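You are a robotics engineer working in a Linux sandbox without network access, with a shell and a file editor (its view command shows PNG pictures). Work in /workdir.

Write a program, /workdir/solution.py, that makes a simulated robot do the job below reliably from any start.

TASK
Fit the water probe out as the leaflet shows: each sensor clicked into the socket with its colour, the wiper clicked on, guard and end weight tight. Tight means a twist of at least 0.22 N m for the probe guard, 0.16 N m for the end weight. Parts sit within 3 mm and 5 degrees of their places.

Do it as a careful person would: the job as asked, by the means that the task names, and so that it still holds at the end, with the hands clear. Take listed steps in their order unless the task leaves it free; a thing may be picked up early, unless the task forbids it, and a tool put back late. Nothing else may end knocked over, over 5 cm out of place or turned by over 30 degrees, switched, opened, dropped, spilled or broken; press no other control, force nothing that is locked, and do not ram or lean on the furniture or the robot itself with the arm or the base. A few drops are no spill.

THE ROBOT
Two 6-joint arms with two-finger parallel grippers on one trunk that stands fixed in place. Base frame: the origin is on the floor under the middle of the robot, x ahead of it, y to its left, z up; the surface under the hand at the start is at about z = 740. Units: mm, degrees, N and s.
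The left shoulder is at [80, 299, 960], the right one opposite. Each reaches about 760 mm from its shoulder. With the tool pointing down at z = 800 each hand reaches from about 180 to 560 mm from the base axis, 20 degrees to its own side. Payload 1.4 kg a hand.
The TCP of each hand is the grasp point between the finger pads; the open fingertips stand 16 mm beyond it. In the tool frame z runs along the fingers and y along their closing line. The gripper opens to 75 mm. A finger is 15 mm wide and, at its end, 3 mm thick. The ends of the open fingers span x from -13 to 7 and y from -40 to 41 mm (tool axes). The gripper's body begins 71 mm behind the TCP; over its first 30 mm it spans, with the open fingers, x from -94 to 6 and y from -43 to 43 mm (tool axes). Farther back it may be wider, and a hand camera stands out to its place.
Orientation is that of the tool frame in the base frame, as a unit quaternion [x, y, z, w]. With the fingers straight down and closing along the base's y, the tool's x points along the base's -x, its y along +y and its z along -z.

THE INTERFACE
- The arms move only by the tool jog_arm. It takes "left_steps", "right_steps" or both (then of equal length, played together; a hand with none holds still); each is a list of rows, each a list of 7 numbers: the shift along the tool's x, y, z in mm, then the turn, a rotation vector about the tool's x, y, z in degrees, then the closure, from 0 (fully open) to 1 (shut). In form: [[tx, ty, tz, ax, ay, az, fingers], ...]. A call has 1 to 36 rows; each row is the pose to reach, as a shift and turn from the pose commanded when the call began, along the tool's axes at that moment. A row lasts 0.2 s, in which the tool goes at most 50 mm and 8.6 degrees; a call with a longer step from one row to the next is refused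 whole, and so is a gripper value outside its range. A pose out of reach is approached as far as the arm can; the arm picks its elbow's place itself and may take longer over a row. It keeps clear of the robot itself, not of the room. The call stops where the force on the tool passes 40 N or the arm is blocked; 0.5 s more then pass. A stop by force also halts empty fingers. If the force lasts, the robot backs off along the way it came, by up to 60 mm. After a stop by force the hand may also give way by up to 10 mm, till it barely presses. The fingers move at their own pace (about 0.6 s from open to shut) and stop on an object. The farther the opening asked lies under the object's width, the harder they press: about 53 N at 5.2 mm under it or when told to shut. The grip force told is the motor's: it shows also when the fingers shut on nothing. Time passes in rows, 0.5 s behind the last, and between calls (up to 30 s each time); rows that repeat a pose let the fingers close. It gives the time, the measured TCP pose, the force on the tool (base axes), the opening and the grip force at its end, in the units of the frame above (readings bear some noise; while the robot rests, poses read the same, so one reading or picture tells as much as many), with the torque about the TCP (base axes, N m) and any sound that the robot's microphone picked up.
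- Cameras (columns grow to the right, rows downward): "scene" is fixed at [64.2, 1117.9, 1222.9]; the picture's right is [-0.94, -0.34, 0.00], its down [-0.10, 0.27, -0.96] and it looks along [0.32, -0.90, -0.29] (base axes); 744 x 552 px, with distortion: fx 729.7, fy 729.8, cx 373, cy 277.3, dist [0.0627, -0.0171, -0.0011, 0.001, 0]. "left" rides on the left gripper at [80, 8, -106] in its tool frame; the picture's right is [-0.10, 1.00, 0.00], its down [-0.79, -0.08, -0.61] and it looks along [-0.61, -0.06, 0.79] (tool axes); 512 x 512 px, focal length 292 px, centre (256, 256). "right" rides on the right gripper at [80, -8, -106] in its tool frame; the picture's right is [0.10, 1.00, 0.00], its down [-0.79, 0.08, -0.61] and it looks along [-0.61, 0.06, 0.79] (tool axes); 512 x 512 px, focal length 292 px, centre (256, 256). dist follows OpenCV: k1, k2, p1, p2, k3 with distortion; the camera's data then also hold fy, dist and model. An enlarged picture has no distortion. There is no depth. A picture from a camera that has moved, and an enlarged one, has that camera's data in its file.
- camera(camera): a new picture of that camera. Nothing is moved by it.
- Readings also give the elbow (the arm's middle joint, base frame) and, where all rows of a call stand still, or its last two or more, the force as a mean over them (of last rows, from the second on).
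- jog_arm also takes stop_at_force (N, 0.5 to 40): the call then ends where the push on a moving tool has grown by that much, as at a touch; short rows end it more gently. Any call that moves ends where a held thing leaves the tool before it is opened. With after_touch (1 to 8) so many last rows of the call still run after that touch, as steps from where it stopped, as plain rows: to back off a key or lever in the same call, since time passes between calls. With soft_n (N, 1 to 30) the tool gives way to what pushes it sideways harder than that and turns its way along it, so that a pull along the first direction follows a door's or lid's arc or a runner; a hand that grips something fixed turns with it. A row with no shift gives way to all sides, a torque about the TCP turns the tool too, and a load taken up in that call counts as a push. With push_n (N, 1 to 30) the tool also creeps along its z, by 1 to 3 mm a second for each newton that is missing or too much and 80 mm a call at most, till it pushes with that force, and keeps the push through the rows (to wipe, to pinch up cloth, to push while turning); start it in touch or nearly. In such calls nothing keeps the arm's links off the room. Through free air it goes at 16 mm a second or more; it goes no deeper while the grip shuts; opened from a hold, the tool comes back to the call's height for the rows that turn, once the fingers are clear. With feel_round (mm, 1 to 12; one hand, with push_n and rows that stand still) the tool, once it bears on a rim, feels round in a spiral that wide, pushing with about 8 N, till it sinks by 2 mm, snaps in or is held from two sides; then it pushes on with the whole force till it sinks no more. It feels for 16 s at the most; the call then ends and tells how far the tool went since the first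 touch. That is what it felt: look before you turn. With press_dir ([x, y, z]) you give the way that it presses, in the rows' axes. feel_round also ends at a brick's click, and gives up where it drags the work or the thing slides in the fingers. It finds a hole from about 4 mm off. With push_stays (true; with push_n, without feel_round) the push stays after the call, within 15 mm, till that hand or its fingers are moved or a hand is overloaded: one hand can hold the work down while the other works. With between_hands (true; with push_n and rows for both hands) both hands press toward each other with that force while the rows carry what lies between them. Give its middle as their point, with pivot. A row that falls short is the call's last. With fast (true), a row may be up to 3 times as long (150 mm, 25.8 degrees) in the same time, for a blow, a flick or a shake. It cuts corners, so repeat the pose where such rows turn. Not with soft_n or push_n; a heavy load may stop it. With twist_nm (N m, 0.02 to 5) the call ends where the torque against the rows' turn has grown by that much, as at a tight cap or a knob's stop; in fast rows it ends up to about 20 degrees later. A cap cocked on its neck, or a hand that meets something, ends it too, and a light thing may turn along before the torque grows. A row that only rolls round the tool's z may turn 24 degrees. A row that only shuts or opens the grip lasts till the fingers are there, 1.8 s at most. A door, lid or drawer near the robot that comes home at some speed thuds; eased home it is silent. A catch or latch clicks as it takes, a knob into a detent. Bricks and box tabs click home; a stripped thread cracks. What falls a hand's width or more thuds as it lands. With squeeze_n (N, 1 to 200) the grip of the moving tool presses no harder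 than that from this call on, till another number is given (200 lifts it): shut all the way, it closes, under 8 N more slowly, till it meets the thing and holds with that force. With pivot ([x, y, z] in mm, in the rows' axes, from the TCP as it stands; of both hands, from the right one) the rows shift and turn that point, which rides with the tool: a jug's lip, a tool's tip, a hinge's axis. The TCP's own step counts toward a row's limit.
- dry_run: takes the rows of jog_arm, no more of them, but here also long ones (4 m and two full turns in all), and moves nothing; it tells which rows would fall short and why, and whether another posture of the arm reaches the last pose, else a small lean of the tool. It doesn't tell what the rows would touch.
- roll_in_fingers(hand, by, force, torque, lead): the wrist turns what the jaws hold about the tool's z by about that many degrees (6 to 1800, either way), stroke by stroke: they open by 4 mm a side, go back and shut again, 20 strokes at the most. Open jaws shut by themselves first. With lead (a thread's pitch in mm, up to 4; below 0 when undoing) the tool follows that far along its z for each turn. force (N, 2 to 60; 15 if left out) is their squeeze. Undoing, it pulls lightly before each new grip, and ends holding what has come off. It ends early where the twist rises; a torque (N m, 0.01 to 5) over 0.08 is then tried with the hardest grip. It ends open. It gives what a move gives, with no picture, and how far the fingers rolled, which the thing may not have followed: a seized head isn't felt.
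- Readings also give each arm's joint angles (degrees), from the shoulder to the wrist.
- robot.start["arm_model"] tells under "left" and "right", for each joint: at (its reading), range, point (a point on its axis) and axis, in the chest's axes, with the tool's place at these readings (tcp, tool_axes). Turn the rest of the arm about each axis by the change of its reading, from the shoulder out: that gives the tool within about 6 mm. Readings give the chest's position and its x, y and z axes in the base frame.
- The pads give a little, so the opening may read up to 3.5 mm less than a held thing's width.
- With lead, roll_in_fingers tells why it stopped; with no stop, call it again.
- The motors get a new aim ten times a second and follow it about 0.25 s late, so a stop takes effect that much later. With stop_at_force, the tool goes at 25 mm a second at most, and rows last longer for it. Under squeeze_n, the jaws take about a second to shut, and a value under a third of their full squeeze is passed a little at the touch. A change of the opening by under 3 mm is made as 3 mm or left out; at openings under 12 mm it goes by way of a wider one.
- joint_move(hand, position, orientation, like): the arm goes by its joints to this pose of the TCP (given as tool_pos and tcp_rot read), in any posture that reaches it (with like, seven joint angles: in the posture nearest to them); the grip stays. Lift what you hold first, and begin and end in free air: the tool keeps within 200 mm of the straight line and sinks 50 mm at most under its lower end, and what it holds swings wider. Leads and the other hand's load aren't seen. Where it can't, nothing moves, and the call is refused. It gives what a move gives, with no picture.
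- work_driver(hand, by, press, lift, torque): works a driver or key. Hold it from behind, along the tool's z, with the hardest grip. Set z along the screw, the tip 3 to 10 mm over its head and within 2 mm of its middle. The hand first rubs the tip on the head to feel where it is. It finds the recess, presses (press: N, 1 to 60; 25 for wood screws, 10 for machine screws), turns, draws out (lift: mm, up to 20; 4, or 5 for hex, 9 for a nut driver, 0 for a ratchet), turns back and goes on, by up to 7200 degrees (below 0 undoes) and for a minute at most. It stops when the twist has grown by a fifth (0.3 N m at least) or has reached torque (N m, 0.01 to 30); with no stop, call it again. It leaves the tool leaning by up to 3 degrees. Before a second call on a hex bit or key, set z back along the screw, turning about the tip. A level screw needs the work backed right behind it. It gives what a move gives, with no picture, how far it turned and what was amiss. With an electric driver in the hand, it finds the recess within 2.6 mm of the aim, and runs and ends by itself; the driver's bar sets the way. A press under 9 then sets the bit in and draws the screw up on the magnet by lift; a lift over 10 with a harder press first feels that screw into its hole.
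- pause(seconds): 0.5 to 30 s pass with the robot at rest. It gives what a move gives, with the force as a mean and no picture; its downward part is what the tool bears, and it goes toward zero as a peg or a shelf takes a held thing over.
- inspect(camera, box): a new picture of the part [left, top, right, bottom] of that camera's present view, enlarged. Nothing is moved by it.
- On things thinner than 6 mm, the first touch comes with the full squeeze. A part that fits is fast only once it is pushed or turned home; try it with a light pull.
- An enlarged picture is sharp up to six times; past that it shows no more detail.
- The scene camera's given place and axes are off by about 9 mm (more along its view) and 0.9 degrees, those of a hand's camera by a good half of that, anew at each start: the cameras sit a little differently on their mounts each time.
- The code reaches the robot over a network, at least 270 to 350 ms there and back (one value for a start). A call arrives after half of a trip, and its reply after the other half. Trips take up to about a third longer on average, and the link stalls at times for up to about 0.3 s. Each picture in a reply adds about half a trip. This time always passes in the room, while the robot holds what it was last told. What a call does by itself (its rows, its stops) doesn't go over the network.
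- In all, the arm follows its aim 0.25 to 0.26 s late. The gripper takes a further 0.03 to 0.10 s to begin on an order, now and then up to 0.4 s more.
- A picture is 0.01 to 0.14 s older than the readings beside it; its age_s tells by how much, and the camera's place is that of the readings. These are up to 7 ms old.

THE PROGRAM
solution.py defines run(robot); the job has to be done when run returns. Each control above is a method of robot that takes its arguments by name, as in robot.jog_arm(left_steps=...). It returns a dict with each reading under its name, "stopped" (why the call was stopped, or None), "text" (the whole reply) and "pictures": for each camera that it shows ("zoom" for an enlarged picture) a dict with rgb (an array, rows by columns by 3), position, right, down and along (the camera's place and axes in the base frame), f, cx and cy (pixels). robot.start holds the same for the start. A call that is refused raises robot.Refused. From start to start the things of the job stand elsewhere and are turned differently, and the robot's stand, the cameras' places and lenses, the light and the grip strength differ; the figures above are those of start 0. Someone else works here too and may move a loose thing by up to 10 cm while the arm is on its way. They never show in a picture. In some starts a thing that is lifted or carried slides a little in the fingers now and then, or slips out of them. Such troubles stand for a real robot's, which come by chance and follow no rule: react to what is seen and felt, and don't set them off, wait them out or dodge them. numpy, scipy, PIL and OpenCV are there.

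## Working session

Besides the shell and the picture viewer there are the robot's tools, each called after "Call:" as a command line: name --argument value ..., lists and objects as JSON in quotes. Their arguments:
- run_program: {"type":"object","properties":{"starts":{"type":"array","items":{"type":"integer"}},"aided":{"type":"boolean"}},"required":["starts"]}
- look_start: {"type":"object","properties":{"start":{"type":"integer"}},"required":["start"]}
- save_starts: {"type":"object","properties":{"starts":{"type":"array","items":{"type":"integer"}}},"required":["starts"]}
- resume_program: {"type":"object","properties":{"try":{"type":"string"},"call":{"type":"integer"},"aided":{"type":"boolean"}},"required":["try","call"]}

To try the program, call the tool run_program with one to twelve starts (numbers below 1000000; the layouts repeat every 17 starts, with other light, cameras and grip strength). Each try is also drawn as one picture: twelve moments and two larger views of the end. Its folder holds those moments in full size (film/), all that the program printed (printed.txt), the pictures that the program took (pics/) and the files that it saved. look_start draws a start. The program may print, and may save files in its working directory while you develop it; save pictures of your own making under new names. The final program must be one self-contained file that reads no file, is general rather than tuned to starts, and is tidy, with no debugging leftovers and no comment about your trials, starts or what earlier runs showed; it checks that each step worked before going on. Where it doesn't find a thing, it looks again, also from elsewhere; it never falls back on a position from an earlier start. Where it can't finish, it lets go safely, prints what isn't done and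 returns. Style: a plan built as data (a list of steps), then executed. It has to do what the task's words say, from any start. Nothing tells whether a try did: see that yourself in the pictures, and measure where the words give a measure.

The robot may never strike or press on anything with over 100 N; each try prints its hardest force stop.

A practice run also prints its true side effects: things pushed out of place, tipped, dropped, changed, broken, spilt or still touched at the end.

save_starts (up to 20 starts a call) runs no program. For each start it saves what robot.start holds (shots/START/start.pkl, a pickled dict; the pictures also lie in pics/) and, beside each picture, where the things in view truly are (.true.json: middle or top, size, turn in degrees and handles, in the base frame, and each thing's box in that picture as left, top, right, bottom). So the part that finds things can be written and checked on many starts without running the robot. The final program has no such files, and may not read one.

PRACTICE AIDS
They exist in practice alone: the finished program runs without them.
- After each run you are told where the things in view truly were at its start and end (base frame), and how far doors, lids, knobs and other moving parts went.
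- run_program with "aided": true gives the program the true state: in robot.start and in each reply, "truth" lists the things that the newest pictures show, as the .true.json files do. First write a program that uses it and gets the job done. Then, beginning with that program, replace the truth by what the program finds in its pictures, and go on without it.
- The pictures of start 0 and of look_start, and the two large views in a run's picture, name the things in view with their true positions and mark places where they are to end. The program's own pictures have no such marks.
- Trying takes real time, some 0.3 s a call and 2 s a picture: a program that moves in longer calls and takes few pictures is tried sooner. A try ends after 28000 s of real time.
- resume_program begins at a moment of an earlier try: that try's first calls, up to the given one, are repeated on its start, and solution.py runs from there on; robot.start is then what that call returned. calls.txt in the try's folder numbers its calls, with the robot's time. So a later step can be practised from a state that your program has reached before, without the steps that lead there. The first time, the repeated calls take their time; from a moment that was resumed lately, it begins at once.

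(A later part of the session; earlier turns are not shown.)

```bash
cd /workdir && wc -l src/* && cat src/c_parts.py src/d_vision.py
```

```text
   118 src/a_geom.py
   187 src/b_shapes.py
   114 src/c_parts.py
   271 src/d_vision.py
   260 src/e_arm.py
   105 src/f_room.py
   118 src/g_kit.py
   256 src/h_look.py
   123 src/i_plan.py
   189 src/j_handle.py
   370 src/k_fit.py
    52 src/l_main.py
  2163 total

# ------------------------------------------------------------------ the kit
# Every part has its origin at the foot of its axis, with z up as it is fitted.

TABLE = 740.0
CUES = {"red": unit((2, -1, -1)), "blue": unit((-1, -0.15, 1.15)), "yellow": unit((1, 0.7, -1.7)),
        "green": unit((-1.2, 1.6, -0.4)), "orange": unit((1, 0, -1))}
DARK = unit((-1, -1, -1))
COLOURS = ("blue", "red", "green", "yellow")
PROBE_HEIGHT, HOLDER_HEIGHT = 110.0, 25.7
SOCKETS = {colour: 16.6 * heading(45 + 90 * k)[:2] for k, colour in enumerate(COLOURS)}


def probe_shape(turned_parts=True):
    """The probe in its clamp; the origin is the middle of the face with the sockets."""
    shape = Shape()
    shape.flank(24.5, -23, -12, DARK).circle(24.55, -0.15, DARK, facing=-1).solid(Tube(24.5, -25, -0.3))
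    shape.circle(24.5, -25.05, CUES["blue"], (1, -1), facing=1)
    shape.flank(29, -63, -27, CUES["blue"]).circle(29, -64.4, CUES["blue"], (-1, 1), facing=1)
    shape.flank(37.1, -100, -66).circle(37.1, -100.7, facing=1)
    shape.solid(Tube(29, -64.4, -25)).solid(Tube(37.1, -100.7, -64.4))
    if turned_parts:
        for colour, at in SOCKETS.items():
            shape.circle(7.77, 0, CUES[colour], (-1, 0), at).circle(4.8, 0, CUES[colour], (1, 0), at)
        shape.rectangle((-69.3, 69.3), (-49.7, 49.7), -100.7)
        shape.solid(box((-69.3, 69.3), (-49.7, 49.7), (-110, -100.7))).solid(box((-25, 12), (-58, -30), (-95, -64)))
    return shape


def holder_shape():
    return Shape().block((-115, 115), (-28, 28), (0, HOLDER_HEIGHT), NO_CUE)


def leaflet_shape():
    """A card that leans back along its y: the lower part of its outline, and its grey panel."""
    shape, up = Shape(4), unit((0, 140, 262))
    for (left, right), (low, high), cue in (((-210, 210), (0, 110), NO_CUE), ((105, 196), (31, 96), DARK)):
        corners = (left, high), (left, low), (right, low), (right, high)
        a, b, c, d = (vec(x, -95, 3) + rise * up for x, rise in corners)
        shape.line(a, b, cue, EX).line(b, c, cue, up).line(c, d, cue, -EX)
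    shape.line(d, a, DARK, -up)
    return shape.solid(Hull([(x, y, z) for x in (-209, 209) for y, z in ((-95, 0), (96, 0), (46, 264))]))


def plug_shape():
    """The brass plug at the foot of a sensor or of the wiper shaft."""
    shape = Shape(1.0).flank(3.83, 2, 11.5, CUES["yellow"]).circle(3.72, 0.8, CUES["yellow"], (-1, 1), facing=1)
    return shape.circle(6, 12, inner=(-1, 1), facing=1).solid(Tube(3.7, 0.8, 12))


def sensor_shape(colour):
    shape, cue = plug_shape(), CUES[colour]
    shape.flank(6, 13, 34).flank(5.92, 35, 69, cue).circle(5.92, 34.3, cue, (-1, 1), facing=1)
    if colour in ("green", "yellow"):
        shape.circle(5.92, 69.7, cue, (0, -1), facing=1).flank(6, 70, 75).solid(Tube(5.9, 69, 78))
    else:
        shape.circle(5.92, 69.4, cue, (-1, -1), facing=-1).solid(Tube(4.2, 69, 78))
    return shape.solid(Tube(5.9, 12, 69))


def shaft_shape():
    shape = plug_shape().flank(6, 13, 92).circle(6, 94, facing=-1).flank(3, 95, 100)
    return shape.solid(Tube(5.95, 12, 94)).solid(Tube(3, 94, 102))


def brush_shape():
    """A hub with an arm along x, under which the bristles hang."""
    shape = Shape(0.7).flank(7, 15.5, 26).circle(7, 14.92, inner=(-1, 1), facing=1)
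    shape.circle(7, 24, DARK, (0, 1), facing=1).circle(6.11, 27.95, facing=-1)
    shape.solid(Tube(6.98, 14.92, 27)).solid(Tube(6.09, 27, 27.95))
    shape.cushion((6, 20.47), (-3.43, 3.43), (16.92, 25.9), joined=[(0, 0)])
    return shape.cushion((10.63, 20.14), (-2.7, 2.7), (0.13, 16.92), joined=[(2, 1)])


def ring_shape():
    shape, cue = Shape(), CUES["orange"]
    shape.flank(30, 1, 10, cue).circle(30, 0, cue, (-1, 1), facing=1).circle(30, 11, cue, (-1, -1), facing=-1)
    shape.circle(25.3, 1, cue, (1, 1), facing=-1).circle(25.3, 9.9, cue, (1, -1), facing=1)
    return shape.solid(Tube(30, 0, 11, bore=26.5))


def guard_shape():
    """Two bands joined by bars; the top one is the longer and has the narrower bore."""
    shape = Shape().solid(Tube(28.87, 0, 100, bore=26)).solid(Tube(28.87, 100, 132, bore=22))
    for low, high in ((0, 26), (100, 132)):
        shape.flank(28.87, low + 1, high - 1).circle(28.87, low, inner=(-1, 1)).circle(28.87, high, inner=(-1, -1))
    return shape.circle(26, 0).circle(21, 132)


def weight_shape():
    shape = Shape().flank(27.85, 9, 17).circle(27.85, 8.25, inner=(-1, 1)).circle(27.85, 18.3, facing=-1)
    shape.circle(25.9, 20.9).flank(20.45, 1.5, 7).circle(19.1, 0, inner=(-1, 1))
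    shape.blank = [radius * heading(azimuth) + z * UP
                   for radius in (4, 9, 14) for azimuth in range(0, 360, 30) for z in (-0.1, 21)]
    return shape.solid(Tube(27.82, 8.25, 18.3)).solid(Tube(25.87, 18.3, 20.9)).solid(Tube(19.07, 0, 8.25))


@functools.cache
def finger_shape(gap):
    """The gripper in the tool frame."""
    shape = Shape(0.6)
    for side in (-1, 1):
        def at(*points):
            return [(x, side * (gap / 2 + y), z) for x, y, z in points]
        shape.line(*at((5.8, 3.22, 13), (5.8, 6.31, -4)), DARK, -side * EY)
        shape.line(*at((6, 6.79, -10), (5.8, 17.79, -36)), DARK, -side * EY)
        shape.line(*at((-7.8, -0.3, 12), (-46, 2.05, -30)), DARK, side * EY)
        shape.line(*at((4.9, 0.6, 15.75), (6.5, 2, 14.06)), DARK, -UP)
        tip = [(x, y, 16) for x in (6, -7) for y in (0, 2.8)]
        knee = [(x, y, -9) for x in (6, -27) for y in (0.5, 6.8)]
        root = [(x, y, -62) for x in (6, -75) for y in (2, 28)]
        shape.solid(Hull(at(*tip, *knee))).solid(Hull(at(*knee, *root)))
    return shape.solid(box((-94, 6), (-45, 45), (-101, -62)))


# ------------------------------------------------------------------ fitting shapes to pictures

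class Body:
    """A shape at a pose. slack gives how far a fit may shift (mm) and turn (degrees) it, as a
    6 x 6 covariance in base axes; a body without slack stays where it is."""

    def __init__(self, shape, at, slack=None):
        self.shape, self.pose, self.slack = shape, at.copy(), slack


def slack(shift, turn, axes=np.eye(3)):
    both = np.kron(np.eye(2), axes)
    return both @ np.diag(np.r_[np.ones(3) * shift, np.ones(3) * turn] ** 2) @ both.T


def sample(image, pixels):
    at = pixels.astype(np.float32)
    return cv2.remap(image, at[..., 0], at[..., 1], cv2.INTER_LINEAR, borderMode=cv2.BORDER_REPLICATE)


class View:
    """A picture without distortion, with the camera's pose and the bodies that may hide things in it."""

    def __init__(self, picture):
        self.f, self.centre = picture["f"], vec(picture["cx"], picture["cy"]) - 0.5
        rgb = np.ascontiguousarray(picture["rgb"], np.uint8)
        if picture.get("dist") is not None:
            ideal = np.array([[self.f, 0, self.centre[0]], [0, self.f, self.centre[1]], [0, 0, 1]])
            real = ideal.copy()
            real[1, 1] = picture.get("fy", self.f)
            rgb = cv2.undistort(rgb, real, vec(*picture["dist"]), None, ideal)
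        axes = np.column_stack([picture["right"], picture["down"], picture["along"]])
        self.pose = pose(picture["position"], Rotation.from_matrix(axes).as_matrix())
        self.rgb, self.size = rgb, vec(rgb.shape[1], rgb.shape[0])
        self.tone = np.sqrt(rgb.astype(np.float32) + 4) * 12
        self.blockers, self._blurred = [], {}

    @property
    def eye(self):
        return self.pose[:3, 3]

    def blurred(self, sigma):
        sigma = max(round(sigma * 2) / 2, 0.8)
        if sigma not in self._blurred:
            self._blurred[sigma] = cv2.GaussianBlur(self.tone, (0, 0), sigma)
        return self._blurred[sigma]

    def paint(self, cue):
        """For each pixel, from 0 to 1, whether it has the cue's colour, taking the table's as neutral."""
        tint = self.rgb / np.median(self.rgb[::4, ::4].reshape(-1, 3), axis=0).clip(20)
        level = tint.mean(2)
        if cue is DARK:
            return np.clip((0.78 - level) / 0.2, 0, 1).astype(np.float32)
        chroma = (tint - level[..., None]) / (level[..., None] + 0.15)
        amount = chroma @ cue
        pure = amount > 0.88 * np.linalg.norm(chroma, axis=2)
        return (pure * np.clip((amount - 0.15) / 0.15, 0, 1)).astype(np.float32)

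    def roughness(self, pixels):
        return abs(sample(self.blurred(1), pixels[None]) - sample(self.blurred(2.5), pixels[None]))[0].max(1)

    def is_blank(self, body):
        """Whether the picture shows no edges where the body has none."""
        points = apply(body.pose, np.reshape(body.shape.blank, (-1, 3)))
        points = points[~self.hidden(points, [body])]
        return not len(points) or np.percentile(self.roughness(self.project(points)), 85) < 2.5

    def shows_brass(self, body):
        """Whether what is in sight of the body's brass has that colour in the picture."""
        points, pixels, normal, cues = self.outline(body)
        inner = (pixels + 2.5 * normal * self.f / self.depth(points)[:, None])[cues @ CUES["yellow"] > 0.99]
        return len(inner) < 8 or sample(self.paint(CUES["yellow"]), inner[None]).mean() > 0.3

    def like_table(self, pixels):
        """Whether the picture is even around each pixel, and about as bright as most of it is."""
        rough = np.max([self.roughness(pixels + step) for step in itertools.product((-4, 0, 4), repeat=2)], axis=0)
        level = sample(self.tone, pixels[None])[0].mean(1) / np.median(self.tone[::4, ::4])
        return (rough < 3) & (abs(level - 1) < 0.15)

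    def depth(self, points):
        return (np.asarray(points) - self.eye) @ self.pose[:3, 2]

    def project(self, points):
        local = apply(inv(self.pose), points)
        return self.centre + self.f * local[..., :2] / np.maximum(local[..., 2:], 1)

    def contains(self, pixels, border=3):
        return ((pixels > border) & (pixels < self.size - 1 - border)).all(-1)

    def hidden(self, points, bodies=()):
        hidden = np.zeros(len(points), bool)
        for body in [*self.blockers, *bodies]:
            back = inv(body.pose)
            hidden |= body.shape.hides(apply(back, self.eye), apply(back, points), 0.6)
        return hidden

    def outline(self, body, others=(), whole=False):
        """The body's visible edge points: place, pixel, the picture's direction to the inner side, and cue.
        whole keeps those too that are outside the picture or behind other things."""
        rows, seen = body.shape.edges(apply(inv(body.pose), self.eye))
        rows = rows[seen]
        points, axes = apply(body.pose, rows[:, :3]), body.pose[:3, :3]
        pixels = self.project(points)
        tangent = self.project(points + 0.1 * rows[:, 3:6] @ axes.T) - pixels
        inner = self.project(points + 0.1 * rows[:, 6:9] @ axes.T) - pixels
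        length = np.maximum(np.linalg.norm(tangent, axis=1, keepdims=True), 1e-9)
        normal = tangent[:, ::-1] * [1, -1] / length
        normal *= np.where((normal * inner).sum(1, keepdims=True) < 0, -1, 1)
        depth = self.depth(points)
        keep = (depth > 20) & (length[:, 0] * depth > 0.015 * self.f)
        if not whole:
            keep &= self.contains(pixels) & ~self.hidden(points, [other for other in others if other is not body])
        return points[keep], pixels[keep], normal[keep], rows[keep, 9:]

    def share_shown(self, body):
        """The share of the body's outline that is in sight, by its length in the picture.
        A sliver of it counts for nothing."""
        part, whole = (self.outline(body, whole=whole)[1].astype(np.float32) for whole in (False, True))
        if len(part) < 8:
            return 0
        cell = 2 * self.f / max(self.depth(body.pose[:3, 3]), 20)
        part_length, whole_length = (len(np.unique(pixels // cell, axis=0)) for pixels in (part, whole))
        part_area, whole_area = (cv2.contourArea(cv2.convexHull(pixels)) for pixels in (part, whole))
        return min(part_length / whole_length, 12 * part_area / (whole_area + 1))

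    def contrast(self, pixels, normal, cues, reach):
        """How strong an edge there is at each offset along each normal."""
        step = max(0.5, reach / 12)
        offsets = np.arange(-np.ceil(reach / step) - 2, np.ceil(reach / step) + 3) * step
        sigma = max(step, 0.8)
        grid = pixels[:, None] + offsets[None, :, None] * normal[:, None]
        profile = np.mean([sample(self.blurred(sigma), grid + aside * normal[:, None, ::-1] * [1, -1])
                           for aside in (-2 * sigma, 0, 2 * sigma)], axis=0)
        slope = (profile[:, 2:] - profile[:, :-2]) * (1.25 * np.hypot(sigma, 0.8) / step)
        strength = np.where(cues.any(1)[:, None], np.einsum("nkc,nc->nk", slope, cues).clip(0),
                            np.linalg.norm(slope, axis=2))
        return offsets[1:-1], strength

    def match(self, pixels, normal, cues, reach):
        """The offset of the likeliest edge along each normal, and how far it can be trusted."""
        offsets, strength = self.contrast(pixels, normal, cues, reach)
        before, here, after = strength[:, :-2], strength[:, 1:-1], strength[:, 2:]
        trust = np.where((here > before) & (here >= after), here ** 2 / (here ** 2 + 14 ** 2), 0)
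        best = (trust * np.exp(-0.7 * (offsets[1:-1] / reach) ** 2)).argmax(1)
        pick = np.arange(len(best)), best
        bend = np.minimum(before[pick] - 2 * here[pick] + after[pick], -1e-6)
        fine = np.clip(0.5 * (before[pick] - after[pick]) / bend, -0.5, 0.5)
        return offsets[1:-1][best] + fine * (offsets[1] - offsets[0]), trust[pick]

    def agreement(self, body, others=(), within=0.5):
        """The share of the body's outline that the picture shows, and the number of points tried."""
        points, pixels, normal, cues = self.outline(body, others)
        if len(points) < 8:
            return 0.0, len(points)
        reach = max(1.2, within * self.f / np.median(self.depth(points)))
        offset, trust = self.match(pixels, normal, cues, 1.5 * reach)
        return float(np.mean((abs(offset) < reach) & (trust > 0.2))), len(points)


def nudged(at, change):
    return shifted(turned(at, change[3:], at[:3, 3]), change[:3])


def fit(view, body, reaches):
    """Moves the body, within its slack, till its outline lies on the picture's edges.
    Each round looks for edges within the next reach (mm)."""
    prior, moved = np.linalg.inv(body.slack), np.zeros(6)
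    for reach in reaches:
        points, pixels, normal, cues = view.outline(body)
        if len(points) < 4:
            return
        depth = view.depth(points)
        span = max(2.0, reach * view.f / np.median(depth))
        offsets, trust = view.match(pixels, normal, cues, span)
        slant = -(normal * (pixels - view.centre)).sum(1) / view.f
        pull = np.column_stack([normal, slant]) @ view.pose[:3, :3].T * (view.f / depth)[:, None]
        rows = np.hstack([pull, np.radians(np.cross(points - body.pose[:3, 3], pull))])
        change = np.zeros(6)
        for width in (1.0, 0.6, 0.35, 0.25, 0.2):
            weight = trust / (1 + ((offsets - rows @ change) / (width * span)) ** 2) ** 2 / (0.4 * span) ** 2
            weighted = rows.T * weight
            change = np.linalg.solve(prior + weighted @ rows, weighted @ offsets - prior @ moved)
        moved += change
        body.pose = nudged(body.pose, change)


def slide(view, body, radius, others=()):
    """The sideways shift of the body, within radius (mm), at which its outline suits the picture best."""
    points, pixels, normal, cues = view.outline(body, others)
    if len(points) < 8:
        return np.zeros(3)
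    depth = np.median(view.depth(points))
    span = radius * view.f / depth
    step = max(1.0, span / 28)
    shifts = np.mgrid[-28:29, -28:29].reshape(2, -1).T * span / 28
    some = slice(None, None, 1 + len(points) // 160)
    scores = edge_score(view, pixels[None, some] + shifts[:, None], normal[None, some], cues[some], step).mean(1)
    best = shifts[(scores * np.exp(-0.15 * (shifts ** 2).sum(1) / span ** 2)).argmax()]
    return view.pose[:3, :2] @ best * depth / view.f


def edge_score(view, pixels, normal, cues, sigma):
    """The edge strength, from 0 to 1, for each trial (first axis) under each of its points (second axis)."""
    sigma = max(sigma, 1.0)
    sides = [sample(view.blurred(sigma), pixels + 1.5 * sigma * aside)
             for aside in (normal, -normal, normal[..., ::-1] * [1, -1], normal[..., ::-1] * [-1, 1])]
    across, lengthwise = sides[0] - sides[1], sides[2] - sides[3]
    strength = np.where(cues.any(-1), (across * cues).sum(-1), np.linalg.norm(across, axis=-1))
    strength = (strength - np.linalg.norm(lengthwise, axis=-1)).clip(0)
    return strength / (strength + 12) * view.contains(pixels)


def settle(view, body, radius, others=(), depths=(0,)):
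    """Finds the body within radius (mm) of its pose, trying each of the depths. Returns the agreement."""
    fixed = [Body(other.shape, other.pose) for other in others]
    ray, seen = unit(body.pose[:3, 3] - view.eye), copy.copy(view)
    seen.blockers = view.blockers + fixed
    starts = [shifted(body.pose, depth * ray) for depth in depths]
    starts = [shifted(at, slide(view, Body(body.shape, at), radius, fixed)) for at in starts]
    trials = []
    for at in starts + [body.pose] * (radius < 7):
        trial = Body(body.shape, at, body.slack)
        fit(seen, trial, [r for r in (4, 3, 2.2, 1.5, 1, 0.7, 0.5, 0.4) if r < max(1.6, radius / 3)])
        trials.append((seen.agreement(trial)[0], trial.pose))
    score, body.pose = max(trials, key=lambda trial: trial[0])
    return score


def scan(view, shape, rests, middle, radius, grain, cue=None):
    """Poses with their scores, the likeliest first, of a shape that lies on the table within radius (mm) of middle,
    in one of the rest poses. With a cue, only the outline of the patches of that colour counts."""
    cell = 12 * grain
    steps = np.arange(-np.ceil(radius / cell - 0.5), np.ceil(radius / cell - 0.5) + 1) * cell
    shifts = np.array([(x, y, 0) for x in range(-6, 6) for y in range(-6, 6)]) * grain
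    paint = None if cue is None else cv2.GaussianBlur(view.paint(cue), (0, 0), 0.3 * grain * view.f / 500)
    found = []
    for spot in (vec(middle[0] + x, middle[1] + y, 0) for x in steps for y in steps
                 if np.hypot(x, y) < radius + cell / 2):
        centre = spot + UP * TABLE
        scale = view.f / max(view.depth(centre), 1)
        if view.depth(centre) < 60 or not view.contains(view.project(centre), -cell * scale):
            continue
        for rest in rests:
            at = shifted(rest, spot)
            points, _, normal, cues = view.outline(Body(shape, at), whole=True)
            chosen = np.ones(len(points), bool) if cue is None or cue is DARK else cues @ cue > 0.99
            if cue is DARK:
                beyond = view.eye + 3 * (points - 3 * normal @ view.pose[:3, :2].T - view.eye)
                chosen &= ~shape.hides(apply(inv(at), view.eye), apply(inv(at), beyond), 0)
            chosen = np.flatnonzero(chosen)[::1 + chosen.sum() // 56]
            if len(chosen) < 8 or len(points) < 0.25 * shape.count():
                continue
            trials = view.project(points[chosen] + shifts[:, None])
            if cue is None:
                values = edge_score(view, trials, normal[None, chosen], cues[chosen], 0.5 * grain * scale)
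            else:
                aside = 0.6 * grain * scale * normal[chosen]
                inner = sample(paint, trials + aside) * view.contains(trials)
                if inner.max() < 0.3:
                    break
                values = inner - sample(paint, trials - aside) * view.contains(trials)
            best = values.mean(1).argmax()
            shown = ~view.hidden(points[chosen] + shifts[best])
            found.append((float((values[best] * shown).mean()), shifted(at, shifts[best])))
    tried = []
    for score, at in sorted(found, key=lambda trial: -trial[0]):
        centre = apply(at, shape.skin().mean(0))
        if all(norm(centre - other) > 4 * grain for other in tried):
            tried.append(centre)
            yield score, at
```

```bash
cd /workdir && cat src/g_kit.py src/h_look.py
```

```text
# ------------------------------------------------------------------ the things and how they are handled

LEAFLET, HOLDER, PROBE = "leaflet", "sensor holder", "probe"
RING, SHAFT, BRUSH, GUARD, WEIGHT = "bumper ring", "wiper shaft", "wiper brush", "probe guard", "end weight"
SENSORS = [f"{colour} sensor" for colour in COLOURS]
RODS = [*SENSORS, SHAFT]
PARTS = [RING, *RODS, BRUSH, GUARD, WEIGHT]
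LOOSE = [HOLDER, *PARTS, LEAFLET]
HOLE_DEPTH = 22


def standing(azimuths=(0,), height=0):
    return [upright(UP * (TABLE + height), azimuth) for azimuth in azimuths]


def lying(height, length, step, span=180):
    return [pointing(UP * (TABLE + height) - length / 2 * heading(azimuth), heading(azimuth))
            for azimuth in range(0, span, step)]


def upside_down(height):
    return [pose(UP * (TABLE + height), rotation(180 * EX))]


def leaning(at):
    """The poses into which a rod can lean that stands upright at this pose in a hole of the holder."""
    return [turned(at, lean * heading(azimuth), along(at, HOLE_DEPTH))
            for lean, step in ((5.5, 90), (11, 45)) for azimuth in range(0, 360, step)]


class Grip:
    """A way to hold a part: its point at this height, over the spot (x, y), lies between the pads, depth beyond
    the TCP. The fingers are raised by pitch from pointing down its axis. cost ranks the grips."""

    def __init__(self, height, pitch, opening, depth=11.5, azimuth=0, spot=(0, 0), cost=0):
        self.tool = pitched(vec(*spot, height), azimuth, pitch) @ pose((-1, 0, -depth))
        self.opening, self.cost = opening, cost


class Kind:
    """A kind of thing. rests are its poses on the table, stowed those in the holder and spilt those after a fall;
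    a search tries them every grain (mm), by the outline of its cue."""

    def __init__(self, shape, rests, grain, cue=None, stowed=(), spilt=()):
        self.shape, self.grain, self.cue = shape, grain, cue
        self.rests, self.stowed, self.spilt = rests, stowed, list(spilt)
        self.middle = (shape.skin().min(0) + shape.skin().max(0)) / 2


class Part(Kind):
    """A thing to be fitted. seat is its place on the probe. On its way down it enters something narrow at each of
    the gates, below blind it hides the probe from the camera, it is let down to rest without force, and the fingers
    leave it at let_go (all in mm above the seat).
    It can be fitted with any of its grips, and carried with those of carries too. A round part may be
    held and seated at any turn about its axis. skews are the turns in which it may come to sit askew."""

    def __init__(self, *kind, seat, gates, rest, grips, carries=(), let_go=0, blind=0, squeeze=200, is_round=True,
                 skews=()):
        super().__init__(*kind)
        self.seat, self.gates, self.rest, self.let_go, self.blind = seat, gates, rest, let_go, blind
        self.grips, self.carries, self.squeeze, self.is_round = grips, [*grips, *carries], squeeze, is_round
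        self.skews = [vec(0, 0, 0), *skews]
        self.spins = [upright((0, 0, 0), spin) for spin in (range(0, 360, 5) if is_round else [0])]


class Screw(Part):
    """A part that is screwed home with one of its wrenches (grips) till the twist (N m) is reached."""

    def __init__(self, *kind, twist, wrenches, **part):
        super().__init__(*kind, **part)
        self.twist, self.wrenches = twist, wrenches


def rod(shape, length, cue, socket, height, gates):
    """A sensor or the wiper shaft. The shallow grips take it from the table."""
    deep = [Grip(height, pitch, 25, 8, cost=abs(pitch - 48) / 3) for pitch in (48, 40, 58)]
    shallow = [Grip(height - 7, pitch, 25, depth, cost=pitch / 6) for pitch, depth in ((50, 17), (60, 15.6))]
    across = [Grip(place, way * (90 + lean), 21, 11.7 + abs(lean) / 8, cost=abs(place - length / 2) / 4)
              for place in (length / 2, 19, length - 15) for way in (-1, 1) for lean in (0, -20, 20, -40, 40)]
    spilt = [] if cue is None else lying(6, length, 10) + standing(height=-0.8)
    return Part(shape, [], 4, cue, standing(height=4), spilt, seat=pose((*socket, -12)), gates=gates, rest=1,
                grips=deep + shallow, carries=across)


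KINDS = {
    PROBE: Kind(probe_shape(False), standing(height=PROBE_HEIGHT), 8, CUES["blue"]),
    LEAFLET: Kind(leaflet_shape(), standing(range(-140, -20, 4)), 10),
    HOLDER: Kind(holder_shape(), standing(range(0, 180, 8)), 9, DARK),
    RING: Part(ring_shape(), standing(), 5, CUES["orange"], seat=pose((0, 0, -25)), gates=[25], rest=21, let_go=22,
               squeeze=25, skews=[tilt * heading(azimuth) for tilt, step in ((6.5, 45), (14, 24))
                                  for azimuth in range(0, 360, step)],
               grips=[Grip(11.9, pitch, 22, spot=(0, side * 27.6), cost=abs(pitch - 45) / 1.5)
                      for pitch in (45, 50, 54, 35) for side in (-1, 1)]),
    **{name: rod(sensor_shape(colour), 78, CUES[colour], SOCKETS[colour], 66, [12])
       for name, colour in zip(SENSORS, COLOURS)},
    SHAFT: rod(shaft_shape(), 102, None, (0, 0), 90, [78, 12]),
    BRUSH: Part(brush_shape(), [], 3, None, standing(range(0, 360, 15), 26), seat=upright((0, 0, 67.3), 180),
                gates=[7.8], rest=1, is_round=False, skews=[-8 * UP, 8 * UP],
                grips=[Grip(23, pitch, 34, 11, azimuth, cost=10 * (azimuth != 180))
                       for pitch in (48, 58) for azimuth in (0, -14, 14, 180)]
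                + [Grip(23, pitch, 46, 11, azimuth, spot=(7, 0), cost=3)
                   for pitch in (48, 58) for azimuth in (-90, 90)]),
    GUARD: Screw(guard_shape(), lying(29, 132, 12) + standing(), 8, DARK, seat=pose((0, 0, -14)), gates=[110, 80, 14],
                 rest=6, blind=40, twist=0.22, wrenches=[Grip(15, 80, 75, 4), Grip(15, 75, 75, 5, cost=2)],
                 grips=[Grip(15, pitch, 75, depth, cost=abs(pitch - 80) / 4 + depth / 2 - 2)
                        for pitch in (60, 70, 80, 90, 100) for depth in (4, 9)],
                 carries=[Grip(height, pitch, 75, depth, cost=depth / 2) for height in (13, 114) for depth in (4, 11)
                          for pitch in (-130, -110, -90, -75, -67, -58, -45, 50, 70, 90, 110, 130)]),
    WEIGHT: Screw(weight_shape(), standing(), 4, None, (), upside_down(20.9) + lying(27.85, 21, 20, 360),
                  seat=pose((0, 0, 110)), gates=[8], rest=6, twist=0.16,
                  wrenches=[Grip(19, 70, 75, 8), Grip(19, 80, 75, 8, cost=1), Grip(19, 60, 75, 9, cost=2)],
                  grips=[Grip(17, pitch, 75, cost=abs(pitch - 47) / 3) for pitch in (47, 52, 40, 60, 70)],
                  carries=[Grip(17, pitch, 75) for pitch in (30, 15, 0)]
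                  + [Grip(10, -pitch, 75) for pitch in (90, 110, 130, 136)]),
}
TAMPS = [Grip(21, pitch, 54, 16) for pitch in (35, 45, 55)]


# ------------------------------------------------------------------ finding the things

def lookout(hand, turn, out=210, pitch=25):
    """A pose from which the hand's camera overlooks the table, turned outward by so many degrees."""
    return pitched(arm_base(hand.side) + out * heading(turn * hand.side) + 115 * UP, turn * hand.side, pitch)


def around(body, margin=0):
    skin = apply(body.pose, body.shape.skin())
    return np.vstack([skin + margin * way for way in (*np.eye(3), *-np.eye(3))])


def levelled(at, middle):
    """The pose turned about its middle till its axis is upright or level, whichever is nearer."""
    axis = np.sign(at[2, 2]) * UP if abs(at[2, 2]) > 0.7 else unit(at[:3, 2] * (1, 1, 0))
    return turned(at, swing(at[:3, 2], axis), apply(at, middle))


def at_height_of(at, seen, kind, view):
    """The pose seen, levelled and moved along the line of sight till it is as high as the pose at."""
    ray = view.outline(Body(kind.shape, seen))[0].mean(0) - view.eye
    return levelled(shifted(seen, apply(at - seen, kind.middle)[2] * ray / ray[2]), kind.middle)


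def shows_sockets(view, at):
    """Whether the picture shows all sockets of a probe at this pose, and their colours suit no other turn of it."""
    rings = view.project(apply(at, [[vec(*spot, 0) + 6.3 * heading(azimuth) for azimuth in range(0, 360, 30)]
                                    for spot in SOCKETS.values()]))
    tones = np.median(sample(view.tone, rings), axis=1)
    tints = tones / tones.mean(1, keepdims=True)
    cues = np.array([CUES[colour] for colour in SOCKETS])
    this, *others = (((tints - tints.mean(0)) * np.roll(cues, turns, axis=0)).sum() for turns in range(4))
    return view.contains(rings).all() and this > max(others) + 0.2


def by_plug(view, shape, middle, radius, height):
    """The likeliest poses of a rod that lies or stands this high over the table, with its brass plug within radius
    (mm) of middle."""
    rests = lying(height + 6, 12, 3, 360) + standing(height=height - 0.8)
    plugs = scan(view, plug_shape(), rests[:60:10], middle, radius, 3, CUES["yellow"])
    return [at for score, plug in itertools.islice(plugs, 2) if score > 0.3
            for _, at in itertools.islice(scan(view, shape, rests, along(plug, 6), 0, 1.2), 1)]


class Bench:
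    """The two hands and what they know of the bench."""

    def __init__(self, robot):
        self.link, self.room = Link(robot), Room({"trunk": Body(trunk_shape(), pose())})
        self.hands, self.things, self.fitted, self.failed = self.link.hands, self.room.things, [], []

    def miss(self, name):
        """Takes the thing off the list of what stands where. Returns its last pose."""
        return self.things.pop(name).pose

    def seat_of(self, name):
        return self.things[PROBE].pose @ KINDS[name].seat

    def is_on_seat(self, name, highest):
        if name not in self.things:
            return False
        off = (inv(self.seat_of(name)) @ self.things[name].pose)[:3, 3]
        return norm(off[:2]) < 3 and -2 < off[2] < highest

    def is_on_table(self, name):
        thing = self.things[name]
        return apply(thing.pose, thing.shape.skin())[:, 2].min() < TABLE + 3 and (
            name not in RODS or thing.pose[2, 2] < 0.5)

    def sunk(self, name):
        """How far the thing seems to be sunk into the table, by the errors of arm and camera."""
        thing = self.things[name]
        return UP * max(TABLE - apply(thing.pose, thing.shape.skin())[:, 2].min(), 0)

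    def travel(self, hand, goal, **options):
        """Takes the tool to the goal by a free way, after parking the other hand."""
        for other in self.hands:
            if other is not hand and norm(other.tool[:3, 3] - lookout(other, 50)[:3, 3]) > 20:
                self.drive(other, lookout(other, 50))
        self.drive(hand, goal, **options)

    def drive(self, hand, goal, **options):
        load = None if hand.load is None else apply(hand.held, KINDS[hand.load].shape.skin())
        for again in range(4):
            gap = max(hand.gap, 75 * (1 - hand.closure))
            route = self.room.route(hand, goal, gap, load) or self.room.route(hand, goal, gap, load, margin=7)
            if route is None and (again or hand.load):
                raise Trouble(f"the {hand.name} hand finds no free way")
            if route is None:
                self.withdraw(hand)
            elif not hand.go(*route, **options) or norm((hand.tool - goal)[:3, 3]) < 8:
                return
        raise Trouble(f"the {hand.name} arm is held up")

    def withdraw(self, hand):
        """Takes the open fingers away from what they are next to."""
        gap, tool = hand.gap, hand.tool
        aways = [backed(tool, back, lift) for back, lift in ((25, 20), (10, 30), (0, 30), (45, 5))]
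        hand.go(max(aways, key=lambda away: self.room.ease(hand, line_of(tool, away, 10, 90), gap).round().sum()),
                stride=12)

    def overviews(self):
        """Pictures of the table from one lookout after another."""
        left, right = self.hands
        for hand, *place in ((left, -35), (left, 0), (right, -35), (right, 0), (right, -25, 370, 33),
                             (left, -25, 370, 33), (left, 35), (left, 10, 370, 33), (right, 10, 370, 33),
                             (right, 30), (right, -55, 330, 33), (left, -55, 330, 33)):
            self.travel(hand, lookout(hand, *place))
            yield hand, hand.wide_view()

    def sight_probe(self, hand, radius, depths=(0,)):
        """Looks at the probe, which also shows how the hand truly points."""
        probe = self.things[PROBE]
        seen = Body(probe.shape, probe.pose, slack(radius, radius / 6))
        view = hand.view(around(Body(KINDS[PROBE].shape, probe.pose), radius / 2))
        view.blockers += self.room.others(PROBE)
        score = settle(view, seen, radius, depths=depths)
        dump("probe", view, [seen]); say("probe", round(score, 2), seen.pose[:3, 3])  # DEV
        if score > 0.6:
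            probe.pose = self.link.reconcile(hand, seen.pose)
            say("offsets", hand.offsets, probe.pose[:3, 3], azimuth_of(probe.pose[:3, 0]))  # DEV
        return score > 0.6

    def find_probe(self):
        kind, shape = KINDS[PROBE], probe_shape()
        for hand, wide in self.overviews():
            found = scan(wide, kind.shape, kind.rests, (450, 100), 600, kind.grain, kind.cue)
            for score, at in itertools.islice(found, 3):
                if score < 0.25:
                    break
                body = Body(kind.shape, at, slack(25, 4))
                view = hand.view(around(body, 25))
                settle(view, body, 25, depths=(-45, -30, -15, 0, 15, 30, 45))
                trials = [Body(shape, body.pose @ upright((0, 0, 0), turn), slack(4, 5)) for turn in range(0, 360, 8)]
                body = max(trials, key=lambda trial: view.agreement(trial, within=1.2)[0])
                score = settle(view, body, 4)
                dump("find", view, [body]); say("find probe", round(score, 2), body.pose[:3, 3], shows_sockets(view, body.pose))  # DEV
                if score > 0.7 and shows_sockets(view, body.pose):
                    self.things[PROBE] = Body(shape, self.link.reconcile(hand, body.pose))
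                    return
        raise Trouble("the probe is not to be seen")

    def get_bearings(self):
        """Finds the probe, and by it and by the fingers how each hand and its camera truly sit."""
        for hand in self.hands:
            for turn in (0, 25, -25, 50):
                self.drive(hand, lookout(hand, turn))
                if hand.measure_mount() > 0.6:
                    break
        self.find_probe()
        for hand in self.hands:
            for turn, pitch, back in ((0, 25, 200), (-35, 55, 30), (0, 40, 40), (35, 55, 30)):
                top = self.things[PROBE].pose[:3, 3]
                azimuth = azimuth_of(top - arm_base(hand.side)) + turn
                poses = [pitched(top + 90 * UP - (back + more) * heading(azimuth), azimuth, pitch - more / 8)
                         for more in range(0, 200, 20)]
                easy = self.room.ease(hand, poses, 75) > 22
                if easy.any():
                    self.travel(hand, poses[easy.argmax()])
                    self.sight_probe(hand, 12 if len(hand.sightings) > 1 else 40, (-20, 0, 20))

    def is_clear(self, name, at, *but):
        """Whether the thing, at this pose, would keep out of the known things but these."""
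        skins = [(body.shape, apply(inv(body.pose) @ at, KINDS[name].shape.skin())) for body in self.room.others(*but)]
        return all(shape.distance(skin).min() > -6 and norm(skin.mean(0) - shape.skin().mean(0)) > 22
                   for shape, skin in skins)

    def candidates(self, wide, name, fallen):
        """Places in this picture at which the thing, which may have fallen, could be."""
        kind, middle, holder = KINDS[name], self.things[PROBE].pose[:3, 3], self.things.get(HOLDER)

        def best(rests, middle, radius, is_possible):
            found = scan(wide, kind.shape, rests, middle, radius, kind.grain, kind.cue)
            likely = itertools.takewhile(lambda trial: trial[0] > 0.22, found)
            return itertools.islice((at for _, at in likely if is_possible(at)), 2)

        def is_over_holder(at, height, limits):
            return self.is_clear(name, at, HOLDER) and (abs(along(inv(holder.pose) @ at, height))[:2] < limits).all()

        if holder and kind.stowed:
            rests = kind.stowed + leaning(kind.stowed[0]) * (fallen and name in RODS)
            yield from best(rests, holder.pose[:3, 3], 110, lambda at: is_over_holder(at, HOLE_DEPTH, (105, 9)))
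        if holder and fallen and name in RODS:
            yield from (at for at in by_plug(wide, kind.shape, holder.pose[:3, 3], 160, HOLDER_HEIGHT)
                        if is_over_holder(at, kind.middle[2], (118, 31)))
            yield from (at for at in by_plug(wide, kind.shape, middle, 480, 0) if self.is_clear(name, at))
        for _, rests in itertools.groupby(kind.rests + kind.spilt * fallen, lambda at: fallen and round(at[2, 3])):
            yield from best(list(rests), middle, 480, lambda at: self.is_clear(name, at)
                            and wide.is_blank(Body(kind.shape, at)))

    def measure(self, view, name, at, radius, tilt, doubt, enough):
        """Finds a thing within radius (mm) of this pose. With this doubt, one that lies may point the other way,
        and a rod in the holder may lean. Returns the agreement, which counts less where the share of the thing that
        shows is under enough or its brass is missing, and the pose."""
        kind = KINDS[name]
        view.blockers += self.room.others(name)

        def trial(start, tilt, weight=1):
            body = Body(kind.shape, start, slack((radius / 2, radius / 2, radius / 3), (tilt, tilt, 8)))
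            score = weight * settle(view, body, radius, depths=(-radius / 2, 0, radius / 2))
            if abs(apply(body.pose - at, kind.middle)[2]) > 12:
                return 0, at
            return score * min(1, view.share_shown(body) / enough) * (1 if view.shows_brass(body) else 0.6), body.pose

        trials = [trial(at, tilt)]
        if doubt and abs(at[2, 2]) < 0.5:
            trials += [trial(turned(at, (end + turn) * UP, apply(at, kind.middle)), tilt, doubt if end else 1)
                       for end in (0, 180) for turn in (-10, -5, 0, 5, 10) if end or turn]
        elif doubt and name in RODS and trials[0][0] < 0.88:
            trials += [trial(lean, 2.5, 0.92) for lean in leaning(levelled(at, HOLE_DEPTH * UP))]
        return max(trials, key=lambda trial: trial[0])

    def confirm(self, hand, name, at):
        """Looks closely at a place where a thing may be. Returns the agreement and the pose."""
        kind = KINDS[name]
        view = hand.view(around(Body(kind.shape, at), 2 * kind.grain))
        score, seen = self.measure(view, name, at, 2.5 * kind.grain, 1, doubt=1, enough=0.46)
        rise = (apply(seen, kind.middle) - apply(at, kind.middle))[2]  # DEV
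        note("confirm", view, [Body(kind.shape, seen)], hand, name, round(score, 2), apply(seen, kind.middle).round(), round(rise), true_rel(name), at=at)  # DEV
        if score < 0.5 or not view.is_blank(Body(kind.shape, seen)):
            return 0, at
        seen = at_height_of(at, seen, kind, view)
        return score * self.is_clear(name, seen, HOLDER), seen

    def search(self, names, fallen=None):
        """Looks over the table till these things are found beyond doubt, or there is nowhere left to look from."""
        best = dict.fromkeys(names, (0.55, None))
        for name in names:
            self.things.pop(name, None)
        for hand, wide in self.overviews():
            for name in (name for name in names if name not in self.things):
                wide.blockers[1:] = self.room.others()
                for at in self.candidates(wide, name, name == fallen):
                    best[name] = max(best[name], self.confirm(hand, name, at), key=lambda trial: trial[0])
                    if best[name][0] > 0.72 and name != fallen:
                        break
                if best[name][0] > 0.72 + 0.1 * (name == fallen):
                    self.things[name] = Body(KINDS[name].shape, best[name][1])
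            if all(name in self.things for name in names):
                return
        self.things.update({name: Body(KINDS[name].shape, at) for name, (_, at) in best.items() if at is not None})

    def bare_table(self):
        """Charts where the table is bare, but for the known things. Returns a test for points over it."""
        spots = np.insert(10.0 * np.indices((90, 160)).reshape(2, -1).T - (0, 800), 2, TABLE, axis=1)
        by_thing = np.any([body.shape.distance(apply(inv(body.pose), spots + 15 * UP)) < 30
                           for body in self.room.others("trunk")], axis=0)
        votes = np.where(by_thing, 99.0, -0.5)
        for _, wide in itertools.islice(self.overviews(), 10):
            pixels = wide.project(spots)
            shown = wide.contains(pixels, 8) & (wide.depth(spots) > 50) & ~wide.hidden(spots, self.room.others())
            votes += shown * np.where(wide.like_table(pixels), 1, -1)
        bare = cv2.erode((votes > 0).reshape(90, 160).astype(np.uint8), np.ones((7, 7)), borderValue=0)
        return lambda points: sample(bare, (points[None, :, 1::-1] + (800, 0)) / 10)[0] > 0
```

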